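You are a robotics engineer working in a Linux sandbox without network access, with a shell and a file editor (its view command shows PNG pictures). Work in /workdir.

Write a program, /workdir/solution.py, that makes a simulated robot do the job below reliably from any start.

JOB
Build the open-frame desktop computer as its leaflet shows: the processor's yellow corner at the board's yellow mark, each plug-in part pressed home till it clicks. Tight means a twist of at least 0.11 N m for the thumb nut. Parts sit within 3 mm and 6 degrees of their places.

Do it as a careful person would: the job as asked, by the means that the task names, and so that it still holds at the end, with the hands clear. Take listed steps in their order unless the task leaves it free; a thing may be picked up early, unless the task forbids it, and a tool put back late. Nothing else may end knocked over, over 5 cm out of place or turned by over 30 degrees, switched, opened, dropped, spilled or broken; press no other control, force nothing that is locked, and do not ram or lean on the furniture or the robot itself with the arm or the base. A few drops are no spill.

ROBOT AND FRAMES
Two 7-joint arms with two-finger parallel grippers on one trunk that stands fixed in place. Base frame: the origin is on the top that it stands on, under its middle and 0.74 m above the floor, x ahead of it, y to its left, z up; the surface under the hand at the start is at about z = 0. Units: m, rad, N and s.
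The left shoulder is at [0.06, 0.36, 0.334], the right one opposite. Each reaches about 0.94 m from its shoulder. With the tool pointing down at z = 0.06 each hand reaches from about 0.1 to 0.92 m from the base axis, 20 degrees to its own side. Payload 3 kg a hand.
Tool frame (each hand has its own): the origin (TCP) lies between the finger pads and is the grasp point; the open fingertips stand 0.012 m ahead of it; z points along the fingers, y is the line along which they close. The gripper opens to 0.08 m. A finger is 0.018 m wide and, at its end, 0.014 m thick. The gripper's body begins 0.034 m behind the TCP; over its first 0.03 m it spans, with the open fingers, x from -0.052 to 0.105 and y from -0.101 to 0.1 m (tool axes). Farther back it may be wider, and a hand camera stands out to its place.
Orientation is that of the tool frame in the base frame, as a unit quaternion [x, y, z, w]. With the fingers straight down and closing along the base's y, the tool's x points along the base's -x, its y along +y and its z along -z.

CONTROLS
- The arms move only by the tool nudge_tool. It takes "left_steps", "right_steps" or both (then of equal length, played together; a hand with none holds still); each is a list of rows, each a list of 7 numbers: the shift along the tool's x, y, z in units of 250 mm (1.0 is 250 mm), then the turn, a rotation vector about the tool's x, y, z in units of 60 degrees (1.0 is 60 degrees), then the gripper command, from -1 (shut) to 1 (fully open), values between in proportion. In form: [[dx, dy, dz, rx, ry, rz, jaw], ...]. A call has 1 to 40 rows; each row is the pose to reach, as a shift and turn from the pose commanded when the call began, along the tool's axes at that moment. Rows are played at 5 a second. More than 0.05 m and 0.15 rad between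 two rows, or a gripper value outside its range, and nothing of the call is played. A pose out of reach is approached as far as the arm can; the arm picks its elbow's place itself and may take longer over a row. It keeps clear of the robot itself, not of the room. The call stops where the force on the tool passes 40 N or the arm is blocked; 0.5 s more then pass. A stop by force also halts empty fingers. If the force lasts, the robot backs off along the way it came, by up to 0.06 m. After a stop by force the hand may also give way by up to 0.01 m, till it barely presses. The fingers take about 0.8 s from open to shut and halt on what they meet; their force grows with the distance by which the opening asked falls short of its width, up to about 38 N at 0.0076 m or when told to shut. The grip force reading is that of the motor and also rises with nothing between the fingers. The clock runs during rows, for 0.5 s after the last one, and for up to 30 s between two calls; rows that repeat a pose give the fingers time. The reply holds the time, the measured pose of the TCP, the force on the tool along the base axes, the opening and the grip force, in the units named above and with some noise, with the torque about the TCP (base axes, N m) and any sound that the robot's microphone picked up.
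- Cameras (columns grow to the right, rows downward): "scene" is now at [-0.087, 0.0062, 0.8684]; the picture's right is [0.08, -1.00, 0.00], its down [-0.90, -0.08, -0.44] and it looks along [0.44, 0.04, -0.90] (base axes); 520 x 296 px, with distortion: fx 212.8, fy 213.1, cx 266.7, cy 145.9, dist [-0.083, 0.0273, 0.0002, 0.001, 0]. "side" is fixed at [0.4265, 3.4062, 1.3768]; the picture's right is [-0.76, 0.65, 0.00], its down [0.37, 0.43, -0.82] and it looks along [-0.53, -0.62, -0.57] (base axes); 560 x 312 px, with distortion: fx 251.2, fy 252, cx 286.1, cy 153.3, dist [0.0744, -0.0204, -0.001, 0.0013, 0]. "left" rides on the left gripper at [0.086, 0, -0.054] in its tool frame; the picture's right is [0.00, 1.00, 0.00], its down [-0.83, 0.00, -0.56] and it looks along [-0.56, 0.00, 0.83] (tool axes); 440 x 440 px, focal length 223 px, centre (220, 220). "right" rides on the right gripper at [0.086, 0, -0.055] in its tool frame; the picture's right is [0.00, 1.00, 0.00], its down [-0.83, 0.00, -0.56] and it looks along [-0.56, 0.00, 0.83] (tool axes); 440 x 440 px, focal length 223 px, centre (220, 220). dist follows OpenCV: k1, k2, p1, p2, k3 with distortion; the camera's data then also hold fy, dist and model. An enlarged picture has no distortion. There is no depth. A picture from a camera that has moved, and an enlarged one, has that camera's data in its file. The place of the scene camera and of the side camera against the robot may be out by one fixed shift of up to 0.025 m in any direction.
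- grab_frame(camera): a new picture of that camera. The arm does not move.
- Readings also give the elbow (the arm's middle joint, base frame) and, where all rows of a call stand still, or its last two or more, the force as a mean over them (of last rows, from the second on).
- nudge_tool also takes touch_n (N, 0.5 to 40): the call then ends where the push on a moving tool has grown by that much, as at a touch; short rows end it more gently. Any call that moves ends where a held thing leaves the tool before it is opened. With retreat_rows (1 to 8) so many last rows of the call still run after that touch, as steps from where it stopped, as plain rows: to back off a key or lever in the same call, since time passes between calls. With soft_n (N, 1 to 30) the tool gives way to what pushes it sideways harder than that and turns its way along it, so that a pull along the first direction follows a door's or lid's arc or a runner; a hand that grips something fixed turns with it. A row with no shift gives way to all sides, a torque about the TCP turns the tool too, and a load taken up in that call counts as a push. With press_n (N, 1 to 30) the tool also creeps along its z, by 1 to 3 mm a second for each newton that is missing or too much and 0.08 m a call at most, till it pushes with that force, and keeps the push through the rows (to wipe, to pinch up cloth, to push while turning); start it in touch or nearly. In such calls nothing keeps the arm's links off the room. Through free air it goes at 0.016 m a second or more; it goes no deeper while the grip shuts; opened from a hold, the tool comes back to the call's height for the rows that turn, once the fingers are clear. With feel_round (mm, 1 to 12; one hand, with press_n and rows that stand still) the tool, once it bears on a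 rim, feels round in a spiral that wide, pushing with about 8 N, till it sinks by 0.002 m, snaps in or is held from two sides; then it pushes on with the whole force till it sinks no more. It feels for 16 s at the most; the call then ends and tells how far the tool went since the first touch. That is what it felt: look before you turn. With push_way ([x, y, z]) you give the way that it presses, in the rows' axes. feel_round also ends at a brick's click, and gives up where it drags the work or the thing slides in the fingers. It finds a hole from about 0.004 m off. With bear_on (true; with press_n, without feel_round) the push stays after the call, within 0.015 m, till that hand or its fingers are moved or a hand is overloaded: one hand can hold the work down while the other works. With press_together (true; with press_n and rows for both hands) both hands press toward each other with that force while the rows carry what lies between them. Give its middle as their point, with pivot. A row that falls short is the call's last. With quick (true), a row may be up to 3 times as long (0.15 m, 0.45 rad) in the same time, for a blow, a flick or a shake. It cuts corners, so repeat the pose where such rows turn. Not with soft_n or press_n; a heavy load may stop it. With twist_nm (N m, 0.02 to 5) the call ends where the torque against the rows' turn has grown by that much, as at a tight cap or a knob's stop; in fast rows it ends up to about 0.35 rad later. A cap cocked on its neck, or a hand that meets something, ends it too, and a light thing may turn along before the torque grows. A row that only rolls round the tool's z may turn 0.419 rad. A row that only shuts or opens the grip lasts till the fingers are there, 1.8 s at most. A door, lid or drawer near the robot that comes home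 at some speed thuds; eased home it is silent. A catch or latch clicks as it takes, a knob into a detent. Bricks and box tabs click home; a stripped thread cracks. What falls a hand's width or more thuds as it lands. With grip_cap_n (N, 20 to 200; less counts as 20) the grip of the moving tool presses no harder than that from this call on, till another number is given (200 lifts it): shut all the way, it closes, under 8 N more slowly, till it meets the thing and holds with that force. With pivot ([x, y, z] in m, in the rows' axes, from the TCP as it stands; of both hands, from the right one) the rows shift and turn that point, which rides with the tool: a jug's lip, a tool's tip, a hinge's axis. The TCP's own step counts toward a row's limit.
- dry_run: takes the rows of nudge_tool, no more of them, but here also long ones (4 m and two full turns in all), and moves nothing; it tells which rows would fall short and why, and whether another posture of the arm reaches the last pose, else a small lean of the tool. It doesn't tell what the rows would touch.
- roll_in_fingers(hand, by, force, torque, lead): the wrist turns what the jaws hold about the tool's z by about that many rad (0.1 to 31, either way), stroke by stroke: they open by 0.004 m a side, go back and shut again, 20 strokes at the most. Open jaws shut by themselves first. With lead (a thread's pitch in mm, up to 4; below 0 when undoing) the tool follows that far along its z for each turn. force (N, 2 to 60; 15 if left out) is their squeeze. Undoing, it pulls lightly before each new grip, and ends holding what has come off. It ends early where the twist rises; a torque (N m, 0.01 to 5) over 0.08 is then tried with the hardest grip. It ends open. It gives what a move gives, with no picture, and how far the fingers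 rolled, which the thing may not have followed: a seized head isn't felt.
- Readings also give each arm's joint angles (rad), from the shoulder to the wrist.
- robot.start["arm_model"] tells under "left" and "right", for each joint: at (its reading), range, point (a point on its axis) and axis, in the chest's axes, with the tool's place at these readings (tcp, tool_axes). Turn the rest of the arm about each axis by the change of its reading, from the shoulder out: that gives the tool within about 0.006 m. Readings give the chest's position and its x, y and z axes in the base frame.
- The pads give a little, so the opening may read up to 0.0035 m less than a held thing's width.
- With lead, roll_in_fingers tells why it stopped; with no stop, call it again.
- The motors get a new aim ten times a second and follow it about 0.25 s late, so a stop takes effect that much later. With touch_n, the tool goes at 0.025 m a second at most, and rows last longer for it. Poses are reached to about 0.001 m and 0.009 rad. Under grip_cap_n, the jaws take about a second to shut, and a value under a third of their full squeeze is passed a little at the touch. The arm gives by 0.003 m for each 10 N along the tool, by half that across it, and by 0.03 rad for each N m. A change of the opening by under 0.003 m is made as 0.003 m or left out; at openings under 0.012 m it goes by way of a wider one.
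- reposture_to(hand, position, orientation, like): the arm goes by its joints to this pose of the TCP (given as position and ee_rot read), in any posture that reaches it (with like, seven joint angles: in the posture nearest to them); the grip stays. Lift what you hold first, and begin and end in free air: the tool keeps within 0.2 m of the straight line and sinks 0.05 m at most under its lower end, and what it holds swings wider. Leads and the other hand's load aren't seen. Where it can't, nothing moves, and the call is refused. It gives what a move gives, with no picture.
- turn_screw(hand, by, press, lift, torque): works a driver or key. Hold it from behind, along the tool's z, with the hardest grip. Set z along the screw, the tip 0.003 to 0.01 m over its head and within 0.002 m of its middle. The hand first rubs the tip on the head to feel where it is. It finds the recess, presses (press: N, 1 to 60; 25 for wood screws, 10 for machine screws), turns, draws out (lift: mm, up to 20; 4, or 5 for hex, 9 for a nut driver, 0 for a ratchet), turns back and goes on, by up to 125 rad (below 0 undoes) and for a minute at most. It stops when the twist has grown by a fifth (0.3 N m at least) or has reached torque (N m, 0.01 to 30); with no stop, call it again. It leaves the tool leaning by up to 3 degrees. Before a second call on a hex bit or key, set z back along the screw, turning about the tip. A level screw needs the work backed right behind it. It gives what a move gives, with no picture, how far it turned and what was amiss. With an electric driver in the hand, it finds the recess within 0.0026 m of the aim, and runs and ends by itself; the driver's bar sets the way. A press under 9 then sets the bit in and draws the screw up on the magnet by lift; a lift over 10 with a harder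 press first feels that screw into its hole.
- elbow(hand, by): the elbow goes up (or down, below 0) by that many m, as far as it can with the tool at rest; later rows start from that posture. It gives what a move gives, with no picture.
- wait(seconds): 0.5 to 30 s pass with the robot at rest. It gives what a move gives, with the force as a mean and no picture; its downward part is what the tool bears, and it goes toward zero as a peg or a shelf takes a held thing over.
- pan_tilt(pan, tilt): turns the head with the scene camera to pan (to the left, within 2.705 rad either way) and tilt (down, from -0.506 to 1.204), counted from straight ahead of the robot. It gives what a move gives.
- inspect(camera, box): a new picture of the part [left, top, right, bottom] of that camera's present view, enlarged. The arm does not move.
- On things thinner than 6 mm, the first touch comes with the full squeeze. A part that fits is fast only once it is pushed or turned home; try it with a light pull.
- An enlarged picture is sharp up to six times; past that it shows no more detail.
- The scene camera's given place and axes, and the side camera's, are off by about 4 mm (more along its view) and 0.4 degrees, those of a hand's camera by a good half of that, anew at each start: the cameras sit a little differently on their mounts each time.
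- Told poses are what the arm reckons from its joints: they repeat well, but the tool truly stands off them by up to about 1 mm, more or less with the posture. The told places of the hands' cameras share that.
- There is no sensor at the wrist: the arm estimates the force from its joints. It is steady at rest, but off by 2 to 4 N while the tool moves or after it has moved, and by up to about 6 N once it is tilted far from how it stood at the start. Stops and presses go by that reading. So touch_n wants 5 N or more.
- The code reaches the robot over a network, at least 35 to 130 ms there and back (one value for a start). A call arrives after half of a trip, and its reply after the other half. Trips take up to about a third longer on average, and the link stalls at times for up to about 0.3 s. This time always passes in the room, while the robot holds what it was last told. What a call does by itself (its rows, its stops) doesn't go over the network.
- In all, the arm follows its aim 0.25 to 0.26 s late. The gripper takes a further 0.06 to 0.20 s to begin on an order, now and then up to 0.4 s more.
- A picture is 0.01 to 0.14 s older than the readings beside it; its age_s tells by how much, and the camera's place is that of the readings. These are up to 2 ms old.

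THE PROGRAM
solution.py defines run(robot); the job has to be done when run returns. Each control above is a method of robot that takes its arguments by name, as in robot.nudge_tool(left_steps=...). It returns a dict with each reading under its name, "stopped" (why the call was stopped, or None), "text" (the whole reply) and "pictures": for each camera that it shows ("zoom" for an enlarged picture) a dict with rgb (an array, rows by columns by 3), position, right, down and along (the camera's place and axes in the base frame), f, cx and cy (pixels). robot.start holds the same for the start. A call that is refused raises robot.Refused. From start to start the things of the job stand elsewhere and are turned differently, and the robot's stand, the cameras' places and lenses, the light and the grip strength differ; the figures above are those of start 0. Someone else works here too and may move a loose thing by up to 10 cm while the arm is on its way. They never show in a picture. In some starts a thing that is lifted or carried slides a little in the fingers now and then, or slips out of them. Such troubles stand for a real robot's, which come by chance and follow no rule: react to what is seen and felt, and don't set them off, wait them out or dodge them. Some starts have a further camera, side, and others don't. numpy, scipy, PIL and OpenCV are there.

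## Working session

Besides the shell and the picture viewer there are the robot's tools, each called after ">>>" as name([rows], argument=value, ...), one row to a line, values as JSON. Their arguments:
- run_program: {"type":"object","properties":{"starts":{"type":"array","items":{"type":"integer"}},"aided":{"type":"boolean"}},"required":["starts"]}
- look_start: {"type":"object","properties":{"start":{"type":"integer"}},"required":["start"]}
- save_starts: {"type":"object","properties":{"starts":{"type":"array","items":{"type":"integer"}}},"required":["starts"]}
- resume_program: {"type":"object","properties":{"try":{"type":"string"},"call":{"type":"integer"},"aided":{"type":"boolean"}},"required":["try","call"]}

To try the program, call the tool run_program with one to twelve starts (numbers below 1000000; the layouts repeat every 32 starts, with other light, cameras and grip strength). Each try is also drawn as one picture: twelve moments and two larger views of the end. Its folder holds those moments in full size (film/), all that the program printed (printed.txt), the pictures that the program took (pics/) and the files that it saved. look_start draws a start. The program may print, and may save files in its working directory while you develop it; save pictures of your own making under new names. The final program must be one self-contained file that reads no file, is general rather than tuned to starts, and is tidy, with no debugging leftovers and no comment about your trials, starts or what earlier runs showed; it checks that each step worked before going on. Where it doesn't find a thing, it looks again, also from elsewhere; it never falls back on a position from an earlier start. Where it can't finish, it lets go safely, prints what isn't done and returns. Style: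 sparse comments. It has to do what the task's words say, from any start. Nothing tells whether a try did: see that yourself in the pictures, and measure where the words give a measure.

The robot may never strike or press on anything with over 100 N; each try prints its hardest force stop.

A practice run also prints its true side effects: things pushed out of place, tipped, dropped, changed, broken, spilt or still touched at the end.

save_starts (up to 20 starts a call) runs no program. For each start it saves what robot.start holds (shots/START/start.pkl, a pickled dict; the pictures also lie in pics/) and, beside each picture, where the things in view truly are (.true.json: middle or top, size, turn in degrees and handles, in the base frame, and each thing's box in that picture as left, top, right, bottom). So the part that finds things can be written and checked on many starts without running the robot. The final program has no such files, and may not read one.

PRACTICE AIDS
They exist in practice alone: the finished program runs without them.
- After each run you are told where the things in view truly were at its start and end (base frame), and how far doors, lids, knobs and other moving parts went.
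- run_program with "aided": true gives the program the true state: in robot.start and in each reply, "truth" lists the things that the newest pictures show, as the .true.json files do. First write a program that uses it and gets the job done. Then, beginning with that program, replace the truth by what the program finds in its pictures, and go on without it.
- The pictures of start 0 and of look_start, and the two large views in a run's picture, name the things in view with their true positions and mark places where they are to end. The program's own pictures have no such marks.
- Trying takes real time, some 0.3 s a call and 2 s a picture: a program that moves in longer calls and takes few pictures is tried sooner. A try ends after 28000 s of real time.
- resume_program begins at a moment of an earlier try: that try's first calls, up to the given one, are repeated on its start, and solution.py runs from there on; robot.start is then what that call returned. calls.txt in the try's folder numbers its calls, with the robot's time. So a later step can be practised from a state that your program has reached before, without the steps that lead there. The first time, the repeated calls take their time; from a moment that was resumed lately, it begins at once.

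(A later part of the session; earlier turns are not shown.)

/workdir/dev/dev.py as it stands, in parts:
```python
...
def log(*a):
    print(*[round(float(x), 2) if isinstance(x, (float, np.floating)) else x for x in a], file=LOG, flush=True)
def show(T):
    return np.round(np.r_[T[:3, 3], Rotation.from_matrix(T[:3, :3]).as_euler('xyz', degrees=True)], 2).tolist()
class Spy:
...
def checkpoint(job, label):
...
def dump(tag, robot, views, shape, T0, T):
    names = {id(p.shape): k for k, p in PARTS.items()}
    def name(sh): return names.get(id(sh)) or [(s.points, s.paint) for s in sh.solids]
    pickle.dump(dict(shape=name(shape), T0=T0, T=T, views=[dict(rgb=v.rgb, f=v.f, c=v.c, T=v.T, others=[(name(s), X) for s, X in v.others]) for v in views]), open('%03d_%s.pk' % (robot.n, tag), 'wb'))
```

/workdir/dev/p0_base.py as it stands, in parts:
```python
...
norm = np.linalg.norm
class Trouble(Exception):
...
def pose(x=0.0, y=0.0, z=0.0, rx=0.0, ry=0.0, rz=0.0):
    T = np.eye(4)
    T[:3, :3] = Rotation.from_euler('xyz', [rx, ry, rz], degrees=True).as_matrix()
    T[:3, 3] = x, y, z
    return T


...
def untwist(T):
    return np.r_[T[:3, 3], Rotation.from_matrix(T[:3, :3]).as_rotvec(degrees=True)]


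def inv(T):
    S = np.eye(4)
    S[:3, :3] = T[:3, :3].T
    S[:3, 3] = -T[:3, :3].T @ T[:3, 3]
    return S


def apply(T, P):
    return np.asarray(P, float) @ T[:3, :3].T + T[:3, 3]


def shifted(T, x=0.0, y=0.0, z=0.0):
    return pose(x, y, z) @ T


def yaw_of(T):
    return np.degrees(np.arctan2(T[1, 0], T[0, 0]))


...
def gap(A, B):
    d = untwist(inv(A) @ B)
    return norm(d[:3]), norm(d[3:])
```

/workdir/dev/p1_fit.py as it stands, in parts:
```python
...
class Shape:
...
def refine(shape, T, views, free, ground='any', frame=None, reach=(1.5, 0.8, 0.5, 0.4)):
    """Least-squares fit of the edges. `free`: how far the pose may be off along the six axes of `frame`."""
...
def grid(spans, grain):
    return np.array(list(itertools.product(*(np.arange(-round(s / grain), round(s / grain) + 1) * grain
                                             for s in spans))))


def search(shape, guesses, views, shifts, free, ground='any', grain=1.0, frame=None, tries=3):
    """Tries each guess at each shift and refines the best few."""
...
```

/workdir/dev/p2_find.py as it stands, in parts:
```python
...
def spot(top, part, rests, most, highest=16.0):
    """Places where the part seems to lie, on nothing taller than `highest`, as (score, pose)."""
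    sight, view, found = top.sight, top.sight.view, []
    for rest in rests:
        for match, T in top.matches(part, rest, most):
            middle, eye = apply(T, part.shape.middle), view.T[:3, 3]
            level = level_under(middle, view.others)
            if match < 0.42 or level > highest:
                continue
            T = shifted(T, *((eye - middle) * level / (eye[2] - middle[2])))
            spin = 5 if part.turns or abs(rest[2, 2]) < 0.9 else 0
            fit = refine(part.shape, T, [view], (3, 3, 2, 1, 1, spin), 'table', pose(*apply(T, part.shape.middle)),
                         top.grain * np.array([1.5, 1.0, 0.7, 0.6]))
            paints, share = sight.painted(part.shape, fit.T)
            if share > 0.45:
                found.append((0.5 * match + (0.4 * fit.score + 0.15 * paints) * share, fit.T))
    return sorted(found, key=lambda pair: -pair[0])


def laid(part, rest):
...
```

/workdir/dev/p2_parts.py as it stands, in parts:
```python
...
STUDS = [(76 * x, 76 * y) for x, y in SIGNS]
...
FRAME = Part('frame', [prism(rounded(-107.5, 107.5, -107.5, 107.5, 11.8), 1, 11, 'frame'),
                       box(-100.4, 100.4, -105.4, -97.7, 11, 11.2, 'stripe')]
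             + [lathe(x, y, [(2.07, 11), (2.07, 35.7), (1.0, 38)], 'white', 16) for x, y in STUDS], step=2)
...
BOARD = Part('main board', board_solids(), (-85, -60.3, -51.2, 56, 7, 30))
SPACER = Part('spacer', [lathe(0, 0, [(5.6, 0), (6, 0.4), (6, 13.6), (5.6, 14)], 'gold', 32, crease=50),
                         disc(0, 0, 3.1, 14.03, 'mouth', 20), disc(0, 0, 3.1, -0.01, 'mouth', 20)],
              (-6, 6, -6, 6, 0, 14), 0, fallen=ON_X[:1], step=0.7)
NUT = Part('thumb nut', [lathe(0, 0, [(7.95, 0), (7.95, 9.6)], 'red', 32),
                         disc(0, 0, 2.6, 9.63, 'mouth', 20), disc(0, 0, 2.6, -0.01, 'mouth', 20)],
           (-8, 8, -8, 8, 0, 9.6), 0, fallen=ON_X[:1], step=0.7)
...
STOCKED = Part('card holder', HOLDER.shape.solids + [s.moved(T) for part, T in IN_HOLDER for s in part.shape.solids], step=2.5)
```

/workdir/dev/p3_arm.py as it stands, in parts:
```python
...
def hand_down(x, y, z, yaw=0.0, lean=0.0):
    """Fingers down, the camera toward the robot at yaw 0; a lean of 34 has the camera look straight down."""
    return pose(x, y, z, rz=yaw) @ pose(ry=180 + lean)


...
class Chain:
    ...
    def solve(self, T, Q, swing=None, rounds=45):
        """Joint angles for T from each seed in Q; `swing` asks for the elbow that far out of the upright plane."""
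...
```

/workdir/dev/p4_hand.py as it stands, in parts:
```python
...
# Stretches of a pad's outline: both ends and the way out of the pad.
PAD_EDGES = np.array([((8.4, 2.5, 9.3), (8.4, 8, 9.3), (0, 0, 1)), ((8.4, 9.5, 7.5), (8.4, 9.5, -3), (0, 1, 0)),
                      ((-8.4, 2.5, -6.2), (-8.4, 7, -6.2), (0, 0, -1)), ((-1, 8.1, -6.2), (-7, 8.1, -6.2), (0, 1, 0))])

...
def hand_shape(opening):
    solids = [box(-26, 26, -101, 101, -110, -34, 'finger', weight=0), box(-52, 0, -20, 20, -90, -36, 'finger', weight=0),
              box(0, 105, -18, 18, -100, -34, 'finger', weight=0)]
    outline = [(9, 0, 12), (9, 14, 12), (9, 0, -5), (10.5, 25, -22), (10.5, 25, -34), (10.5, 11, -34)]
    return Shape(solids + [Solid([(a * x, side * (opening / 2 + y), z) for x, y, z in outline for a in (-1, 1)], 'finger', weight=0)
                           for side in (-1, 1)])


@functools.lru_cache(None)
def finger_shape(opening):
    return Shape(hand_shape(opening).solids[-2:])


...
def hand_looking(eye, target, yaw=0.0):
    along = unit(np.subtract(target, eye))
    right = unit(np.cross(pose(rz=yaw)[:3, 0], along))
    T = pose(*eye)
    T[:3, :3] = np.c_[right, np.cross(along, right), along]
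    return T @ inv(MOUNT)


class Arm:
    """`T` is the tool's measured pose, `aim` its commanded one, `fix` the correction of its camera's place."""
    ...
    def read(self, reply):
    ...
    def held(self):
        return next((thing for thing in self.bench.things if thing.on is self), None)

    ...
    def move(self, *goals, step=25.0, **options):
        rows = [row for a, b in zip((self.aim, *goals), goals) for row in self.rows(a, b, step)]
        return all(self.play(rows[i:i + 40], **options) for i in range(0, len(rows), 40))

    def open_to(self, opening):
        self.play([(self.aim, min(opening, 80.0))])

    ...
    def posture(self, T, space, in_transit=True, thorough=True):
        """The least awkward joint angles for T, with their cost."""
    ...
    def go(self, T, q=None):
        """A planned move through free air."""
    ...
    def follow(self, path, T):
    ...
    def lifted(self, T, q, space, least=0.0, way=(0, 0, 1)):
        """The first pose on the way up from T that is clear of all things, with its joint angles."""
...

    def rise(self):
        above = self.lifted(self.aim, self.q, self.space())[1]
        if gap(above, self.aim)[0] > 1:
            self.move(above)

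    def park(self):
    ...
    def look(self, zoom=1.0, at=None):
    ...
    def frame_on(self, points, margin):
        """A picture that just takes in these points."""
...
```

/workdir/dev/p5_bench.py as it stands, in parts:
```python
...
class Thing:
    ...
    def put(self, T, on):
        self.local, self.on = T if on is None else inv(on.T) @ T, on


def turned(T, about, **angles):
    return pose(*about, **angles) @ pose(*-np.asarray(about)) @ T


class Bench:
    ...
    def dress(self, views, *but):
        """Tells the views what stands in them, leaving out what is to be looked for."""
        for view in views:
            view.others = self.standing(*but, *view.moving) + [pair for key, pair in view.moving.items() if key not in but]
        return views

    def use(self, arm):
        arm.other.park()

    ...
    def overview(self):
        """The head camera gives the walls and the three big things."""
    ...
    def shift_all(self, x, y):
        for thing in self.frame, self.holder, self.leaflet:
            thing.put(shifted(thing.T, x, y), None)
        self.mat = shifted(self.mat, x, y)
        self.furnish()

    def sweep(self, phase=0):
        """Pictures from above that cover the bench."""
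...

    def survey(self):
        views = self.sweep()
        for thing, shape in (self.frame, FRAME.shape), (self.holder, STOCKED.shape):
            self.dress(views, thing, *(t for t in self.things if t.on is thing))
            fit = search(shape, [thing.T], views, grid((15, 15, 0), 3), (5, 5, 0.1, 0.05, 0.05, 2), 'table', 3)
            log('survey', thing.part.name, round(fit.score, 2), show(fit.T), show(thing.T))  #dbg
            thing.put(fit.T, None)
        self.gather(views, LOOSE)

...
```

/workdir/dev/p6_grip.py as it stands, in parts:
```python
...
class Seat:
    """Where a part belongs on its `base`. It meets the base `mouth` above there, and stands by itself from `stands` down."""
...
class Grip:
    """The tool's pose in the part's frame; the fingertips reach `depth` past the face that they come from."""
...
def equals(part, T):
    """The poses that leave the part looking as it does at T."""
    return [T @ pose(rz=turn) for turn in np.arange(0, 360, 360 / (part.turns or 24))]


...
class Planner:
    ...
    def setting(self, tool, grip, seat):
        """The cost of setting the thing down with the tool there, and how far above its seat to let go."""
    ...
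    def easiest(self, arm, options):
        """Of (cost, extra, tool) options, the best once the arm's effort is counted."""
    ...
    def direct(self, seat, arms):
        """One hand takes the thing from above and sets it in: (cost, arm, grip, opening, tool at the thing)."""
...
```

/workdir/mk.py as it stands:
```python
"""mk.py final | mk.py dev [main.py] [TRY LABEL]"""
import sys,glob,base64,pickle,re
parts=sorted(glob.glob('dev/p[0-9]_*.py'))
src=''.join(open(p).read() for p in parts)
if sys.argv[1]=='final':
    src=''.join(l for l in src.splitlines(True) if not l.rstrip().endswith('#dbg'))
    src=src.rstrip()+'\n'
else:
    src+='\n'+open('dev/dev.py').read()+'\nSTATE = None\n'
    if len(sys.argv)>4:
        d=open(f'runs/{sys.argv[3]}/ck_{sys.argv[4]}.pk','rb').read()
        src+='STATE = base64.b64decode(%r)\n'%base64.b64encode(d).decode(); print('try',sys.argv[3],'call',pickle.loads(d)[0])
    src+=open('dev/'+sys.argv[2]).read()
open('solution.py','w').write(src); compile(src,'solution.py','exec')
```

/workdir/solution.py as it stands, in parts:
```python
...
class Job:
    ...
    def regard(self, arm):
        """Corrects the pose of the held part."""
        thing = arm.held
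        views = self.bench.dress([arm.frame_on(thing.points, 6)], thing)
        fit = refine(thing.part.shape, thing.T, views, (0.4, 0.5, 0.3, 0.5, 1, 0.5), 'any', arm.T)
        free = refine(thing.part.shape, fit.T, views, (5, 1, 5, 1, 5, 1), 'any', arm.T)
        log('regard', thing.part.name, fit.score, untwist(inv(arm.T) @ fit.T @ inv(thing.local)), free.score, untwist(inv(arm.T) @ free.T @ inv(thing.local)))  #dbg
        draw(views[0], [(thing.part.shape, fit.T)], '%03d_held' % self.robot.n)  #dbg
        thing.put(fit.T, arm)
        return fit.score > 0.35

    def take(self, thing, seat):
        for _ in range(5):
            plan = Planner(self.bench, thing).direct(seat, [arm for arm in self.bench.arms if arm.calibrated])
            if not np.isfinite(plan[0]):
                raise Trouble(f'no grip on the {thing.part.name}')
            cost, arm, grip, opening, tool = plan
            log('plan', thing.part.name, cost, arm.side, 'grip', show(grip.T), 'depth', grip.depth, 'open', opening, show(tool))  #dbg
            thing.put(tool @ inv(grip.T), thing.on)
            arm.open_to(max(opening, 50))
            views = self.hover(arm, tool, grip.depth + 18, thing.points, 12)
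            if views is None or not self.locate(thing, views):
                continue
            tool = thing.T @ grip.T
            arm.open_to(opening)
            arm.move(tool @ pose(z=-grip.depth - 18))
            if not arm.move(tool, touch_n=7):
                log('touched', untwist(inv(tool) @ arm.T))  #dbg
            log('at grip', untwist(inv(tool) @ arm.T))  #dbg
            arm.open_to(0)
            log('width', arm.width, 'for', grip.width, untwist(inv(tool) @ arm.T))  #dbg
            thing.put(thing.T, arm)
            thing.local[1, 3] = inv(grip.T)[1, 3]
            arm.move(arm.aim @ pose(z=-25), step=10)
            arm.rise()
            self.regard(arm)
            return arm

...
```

View /workdir/v/a.png

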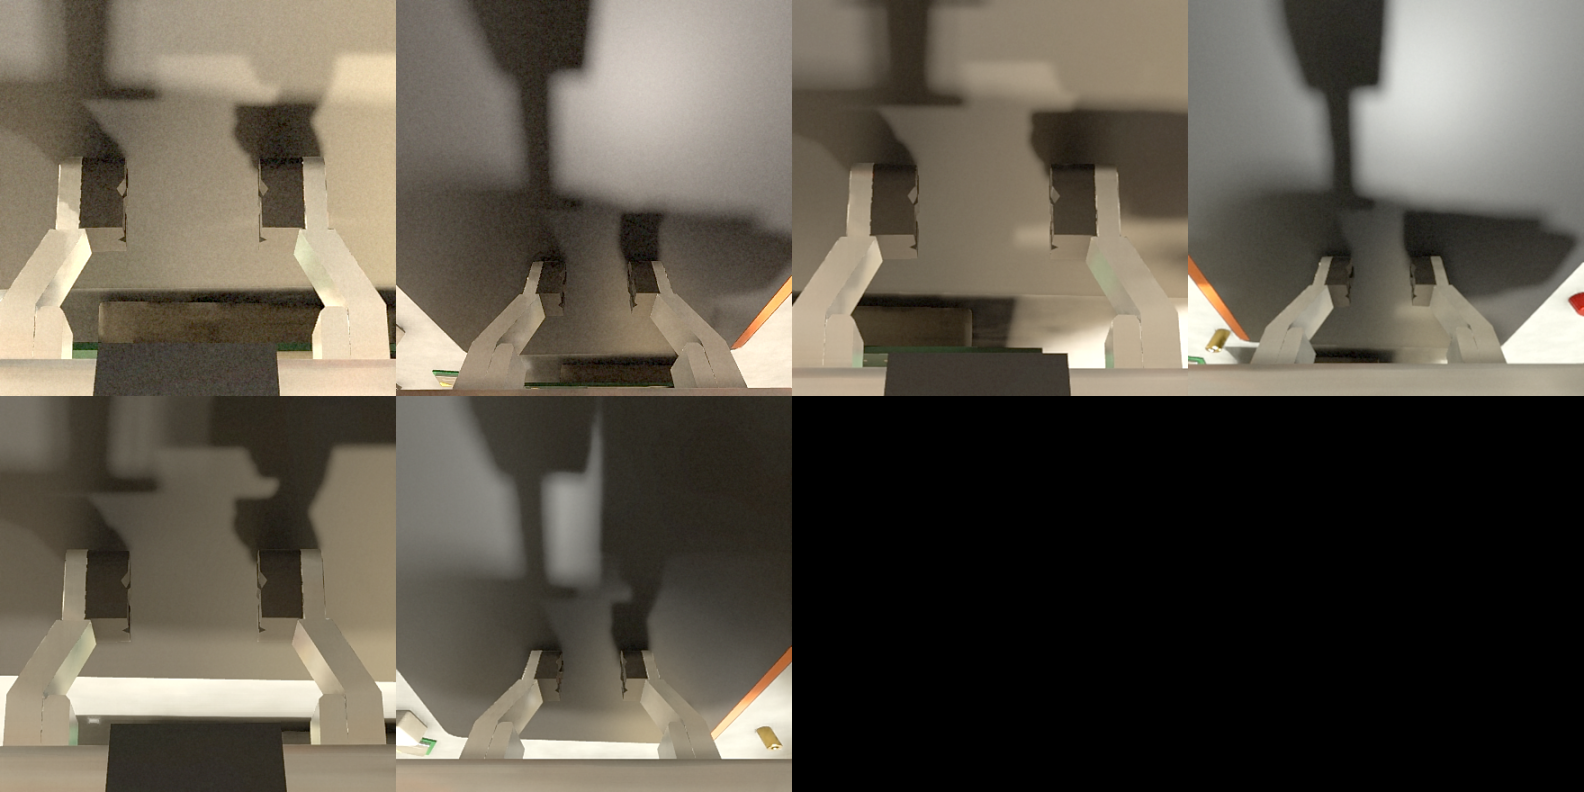

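```bash
cd /workdir
python3 - <<'E'
def sub(f,a,b):
    s=open(f).read(); assert a in s,(f,a); open(f,'w').write(s.replace(a,b,1))
sub('dev/p4_hand.py','''PAD_EDGES = np.array([((8.4, 2.5, 9.3), (8.4, 8, 9.3), (0, 0, 1)), ((8.4, 9.5, 7.5), (8.4, 9.5, -3), (0, 1, 0)),
                      ((-8.4, 2.5, -6.2), (-8.4, 7, -6.2), (0, 0, -1)), ((-1, 8.1, -6.2), (-7, 8.1, -6.2), (0, 1, 0))])''',
'''PAD_EDGES = np.array([((8.8, 2.5, 9.3), (8.8, 8, 9.3), (0, 0, 1)), ((8.8, 9.5, 7.5), (8.8, 9.5, -3), (0, 1, 0)),
                      ((-8, 2.5, -6.2), (-8, 7, -6.2), (0, 0, -1)), ((-0.6, 8.1, -6.2), (-6.6, 8.1, -6.2), (0, 1, 0))])''')
s=open('dev/p4_hand.py').read().replace(", 'finger', weight=0)",", 'finger')").replace("""                           for side in (-1, 1)])

""","""                           for side in (-1, 1)], step=4)

""").replace("Shape(hand_shape(opening).solids[-2:])","Shape(hand_shape(opening).solids[-2:], step=4)")
open('dev/p4_hand.py','w').write(s)
sub('dev/p4_hand.py','''    def rise(self):
        above = self.lifted(self.aim, self.q, self.space())[1]
        if gap(above, self.aim)[0] > 1:
            self.move(above)
''','''    def glide(self, *goals):
        """Short moves through free air that keep the arm's posture."""
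        for T in goals:
            (q,), (solved,) = self.chain.solve(T, [self.q], rounds=20)
            if not (solved and self.follow([self.q, q], T) or self.move(T)):
                return False
        return True

    def rise(self):
        above = self.lifted(self.aim, self.q, self.space())[1]
        if gap(above, self.aim)[0] > 1:
            self.glide(above)
''')
sub('dev/p2_find.py','''            if share > 0.45:
                found.append((0.5 * match + (0.4 * fit.score + 0.15 * paints) * share, fit.T))''','''            if share > 0.45:
                middle, height = apply(fit.T, part.shape.middle), apply(T, part.shape.middle)[2]
                middle = eye + (middle - eye) * (eye[2] - height) / (eye[2] - middle[2])
                T = pose(*middle, rz=yaw_of(fit.T @ inv(T))) @ pose(*-apply(T, part.shape.middle)) @ T
                found.append((0.5 * match + (0.4 * fit.score + 0.15 * paints) * share, T))''')
sub('dev/p5_bench.py','''    def survey(self):
        views = self.sweep()
        for thing, shape in (self.frame, FRAME.shape), (self.holder, STOCKED.shape):
''','''    def look_down(self, place, height=430.0, span=200.0, turn=0.0):
        """A picture from above that takes in `span` round the place."""
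        for arm in sorted(self.arms, key=lambda arm: abs(norm(arm.chain.points[0, :2] - place[:2]) - 400)):
            self.use(arm)
            for pull in 0.1, 0.35, 0.6, 0.85:
                eye = np.r_[(1 - pull) * place[:2] + pull * np.array([340, 0.55 * arm.home[1, 3]]), height]
                if arm.go(hand_looking(eye, place, turn)):
                    return [arm.look(np.clip(0.98 * norm(eye - place) / span, 1, 6))]
        return []

    def survey(self):
        views = self.dress(self.look_down(self.frame.middle), self.frame)
        fit = search(FRAME.shape, [self.frame.T], views, grid((39, 39, 0), 3), (5, 5, 0.1, 0.05, 0.05, 2), 'table', 3)
        if fit.score > 0.4:
            self.shift_all(*(fit.T[:2, 3] - self.frame.T[:2, 3]))
        views = self.sweep()
        for thing, shape in (self.frame, FRAME.shape), (self.board, BOARD.shape), (self.holder, STOCKED.shape):
''')
sub('dev/p5_bench.py',"for thing in self.frame, self.holder, self.leaflet:","for thing in self.frame, self.board, self.holder, self.leaflet:")
E
cat > dev/p7_job.py <<'E'
# ---------------------------------------------------------------- the job

class Lost(Exception):
    """The part is not where it was thought to be."""


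def world_axes(part, T):
    return pose(*apply(T, part.shape.middle))


class Job:
    def __init__(self, robot):
        self.robot, self.bench = robot, Bench(robot)

    # ---- looking closely

    def viewpoint(self, arm, tool, height):
        """Goes to a place above and beside the pose that is `height` short of the tool's."""
        self.bench.use(arm)
        space = arm.space()
        q = arm.posture(tool, space, False)[1]
        if q is None:
            return False
        near, options = tool @ pose(z=-height), []
        for k, (x, y) in enumerate([(-60, 0), (-35, 40), (-35, -40), (0, 50), (0, -50), (45, 0), (0, 0)]):
            free, above, angles = arm.lifted(near @ pose(x, y), q, space, 20)
            options.append((min(free, 15) - k / 2, above, angles))
            if free > 14:
                break
        free, above, q = max(options, key=lambda option: option[0])
        return np.isfinite(free) and arm.go(above, q)

    def come_near(self, arm, near):
        return arm.glide(shifted(near, z=max(0.0, arm.aim[2, 3] - near[2, 3])), near)

    def locate(self, thing, views, reach):
        """Corrects the pose of a part that is not in the hand."""
        part, T, middle = thing.part, thing.T, thing.middle
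        self.bench.dress(views, thing)
        spin = 0 if part.turns == 0 and abs(T[2, 2]) > 0.9 else min(4.0, 150 / part.radius)
        axes, shifts = pose(*middle), grid((reach, reach, 1.5), 1.5)
        fit = search(part.shape, [turned(T, middle, rz=k * spin) for k in ((0, -1, 1) if spin else (0,))], views, shifts,
                     (3, 3, 1, 0.3, 0.3, spin), 'table', 1.5, axes)
        log('locate', part.name, fit.score, show(fit.T), 'moved', untwist(inv(axes) @ fit.T @ inv(T) @ axes))  #dbg
        dump('loc', self.robot, views, part.shape, T, fit.T)  #dbg
        if fit.score > 0.4:
            thing.put(fit.T, thing.on)
        return fit.score > 0.4

    def regard(self, arm):
        """Corrects the pose of the held part."""
        thing = arm.held
        shape, T = thing.part.shape, thing.T
        views = self.bench.dress([arm.frame_on(thing.points, 6)], thing)
        fit = refine(shape, T, views, (0.5, 0.5, 0.5, 0.5, 1, 0.5), 'any', arm.T)
        free = refine(shape, fit.T, views, (5, 1, 5, 1, 5, 1), 'any', arm.T)
        log('regard', thing.part.name, fit.score, untwist(inv(arm.T) @ fit.T @ inv(thing.local)), free.score, untwist(inv(arm.T) @ free.T @ inv(thing.local)))  #dbg
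        dump('held', self.robot, views, shape, T, fit.T)  #dbg
        thing.put(fit.T, arm)
        return fit.score > 0.35

    # ---- taking and setting

    def take(self, thing, seat):
        for _ in range(5):
            plan = Planner(self.bench, thing).direct(seat, self.bench.arms)
            if not np.isfinite(plan[0]):
                raise Trouble(f'no grip on the {thing.part.name}')
            cost, arm, grip, opening, tool = plan
            log('plan', thing.part.name, cost, arm.side, 'grip', show(grip.T), 'depth', grip.depth, 'open', opening, show(tool))  #dbg
            thing.put(tool @ inv(grip.T), thing.on)
            back = pose(z=-grip.depth - 18)
            arm.open_to(max(opening, 50))
            if not self.viewpoint(arm, tool, grip.depth + 18):
                thing.refused.append(tool)
                continue
            views = [arm.frame_on(thing.points, 14)]
            if not self.locate(thing, views, 9):
                raise Lost
            self.come_near(arm, thing.T @ grip.T @ back)
            if not self.locate(thing, views + [arm.frame_on(thing.points, 8)], 3):
                raise Lost
            tool = thing.T @ grip.T
            arm.open_to(opening)
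            arm.move(tool @ pose(z=-grip.depth - 6), tool, touch_n=7)
            log('at grip', untwist(inv(tool) @ arm.T))  #dbg
            arm.open_to(0)
            log('width', arm.width, 'for', grip.width, untwist(inv(tool) @ arm.T))  #dbg
            thing.put(thing.T, arm)
            thing.local[1, 3] = inv(grip.T)[1, 3]
            arm.move(arm.aim @ pose(z=-30), touch_n=25)
            arm.rise()
            self.regard(arm)
            return arm

    def align(self, arm, seat):
        thing, base = arm.held, seat.base
        planner = Planner(self.bench, thing)
        grip = Grip(inv(thing.local), arm.width + 1, 0, 0)
        ends = [(*planner.setting(T @ grip.T, grip, seat), T @ grip.T) for T in equals(thing.part, seat.T)]
        _, rise, tool = planner.easiest(arm, ends)
        seat.local = inv(base.T) @ tool @ thing.local
        points = apply(seat.T, thing.part.shape.points)
        self.viewpoint(arm, tool, seat.mouth + 18)
        views = [arm.frame_on(points, 45)]
        self.come_near(arm, shifted(tool, z=seat.mouth + 18))
        views.append(arm.frame_on(points, 45))
        self.bench.dress(views, base)
        fit = search(base.part.shape, [base.T], views, grid((6, 6, 0), 1.5), (3, 3, 1, 0.1, 0.1, 1), 'table', 1.5, pose(*seat.T[:3, 3]))
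        log('base', fit.score, untwist(inv(seat.T) @ fit.T @ seat.local), 'rise', rise)  #dbg
        dump('base', self.robot, views, base.part.shape, base.T, fit.T)  #dbg
        base.put(fit.T, base.on)
        self.regard(arm)
        return rise

    def tool_at(self, arm, seat, rise):
        return shifted(seat.T, z=rise) @ inv(arm.held.local)

    def offset(self, arm, seat):
        return untwist(inv(seat.T) @ arm.held.T)

    def let_go(self, arm, seat):
        thing = arm.held
        arm.open_to(max(12, arm.width + 6))
        thing.put(seat.T, seat.base)
        thing.fitted = True
        arm.move(arm.aim @ pose(z=-45), step=12)
        arm.rise()

E
cat > dev/m1.py <<'E'
def simple(job,thing,seat):
    arm=job.take(thing,seat); job.align(arm,seat)
    arm.move(job.tool_at(arm,seat,seat.mouth+8),job.tool_at(arm,seat,seat.mouth+2),step=8); log('offset',job.offset(arm,seat))
    arm.move(job.tool_at(arm,seat,-4),touch_n=7); log('offset',job.offset(arm,seat))
    return arm
def run(robot):
    robot=Spy(robot)
    try:
        job=Job(robot); b=job.bench
        b.overview(); b.survey()
        checkpoint(job,'survey')
        for A in b.arms:
            b.use(A); p=apply(b.frame.T,(0,-135,0)); A.go(hand_down(p[0],p[1],75,90)); A.move(hand_down(p[0],p[1],8,90),touch_n=6); log('mat',A.T[2,3]); A.move(hand_down(p[0],p[1],75,90))
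        for (x,y),t in zip(STUDS,[t for t in b.things if t.part is SPACER]):
            s=Seat(SPACER,b.frame,pose(x,y,11),27); job.let_go(simple(job,t,s),s)
        checkpoint(job,'spacers')
        s=Seat(BOARD,b.frame,pose(0,0,28),13); job.let_go(simple(job,b.board,s),s)
        T=b.board.T; b.board.put(T,None); b.frame.put(b.frame.T,b.board)
        checkpoint(job,'board')
        t=[t for t in b.things if t.part is NUT][0]; s=Seat(NUT,b.board,pose(76,76,0),10)
        simple(job,t,s)
        checkpoint(job,'nut')
    except Exception: log(traceback.format_exc()); print('EXC')
E
python3 mk.py dev m1.py
```

```text
(no output)
```

>>> run_program(starts=[0])

```text
start 0: the program ran to its end; ended at 246 s after 197 calls; force stops 1, the hardest at 40 N; side effects: pc nut is still touched; picture: runs/016_start0/film.png
truly, at the start (base frame, m): open computer frame middle [0.363, 0.08, 0.019], turned -91.0 degrees; main board middle [0.346, 0.33, 0.036], turned -92.0 degrees; brass spacer middle [0.515, 0.217, 0.007], turned 65.0 degrees; brass spacer middle [0.544, 0.466, 0.007], turned 140.0 degrees; processor middle [0.53, 0.299, 0.002], turned 92.0 degrees; thumb nut middle [0.395, 0.43, 0.005], turned 117.0 degrees; thumb nut middle [0.587, 0.47, 0.005], turned 130.0 degrees; memory module middle [0.396, -0.092, 0.026], turned -90.0 degrees; memory module middle [0.396, -0.13, 0.026], turned -90.0 degrees; graphics card middle [0.158, -0.147, 0.01], turned 89.0 degrees; power module middle [0.421, -0.175, 0.029], turned -90.0 degrees; power button module middle [0.282, -0.291, 0.016], turned -79.0 degrees; drive module middle [0.516, -0.189, 0.007], turned -74.0 degrees; heat sink middle [0.541, 0.085, 0.02], turned -90.0 degrees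; cooling fan middle [0.534, -0.063, 0.007], turned -91.0 degrees; computer leaflet middle [0.683, 0.09, 0.133], turned -90.0 degrees
truly, at the end (base frame, m): open computer frame middle [0.363, 0.08, 0.019], turned -92.0 degrees; main board middle [0.361, 0.08, 0.043], turned -92.0 degrees; brass spacer middle [0.44, 0.154, 0.019], turned 101.0 degrees; brass spacer middle [0.437, 0.002, 0.019], turned 139.0 degrees; processor middle [0.53, 0.299, 0.002], turned 92.0 degrees; thumb nut middle [0.437, 0.0, 0.043], turned -70.0 degrees; thumb nut middle [0.395, 0.43, 0.005], turned 117.0 degrees; thumb nut middle [0.587, 0.47, 0.005], turned 130.0 degrees; memory module middle [0.396, -0.092, 0.026], turned -90.0 degrees; memory module middle [0.396, -0.13, 0.026], turned -90.0 degrees; graphics card middle [0.158, -0.147, 0.01], turned 89.0 degrees; wireless card middle [0.434, -0.265, 0.025], turned -90.0 degrees; boot stick middle [0.386, -0.265, 0.03], turned -90.0 degrees; power module middle [0.421, -0.175, 0.029], turned -90.0 degrees; power button module middle [0.282, -0.291, 0.016], turned -79.0 degrees; drive module middle [0.516, -0.189, 0.007], turned -74.0 degrees
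```

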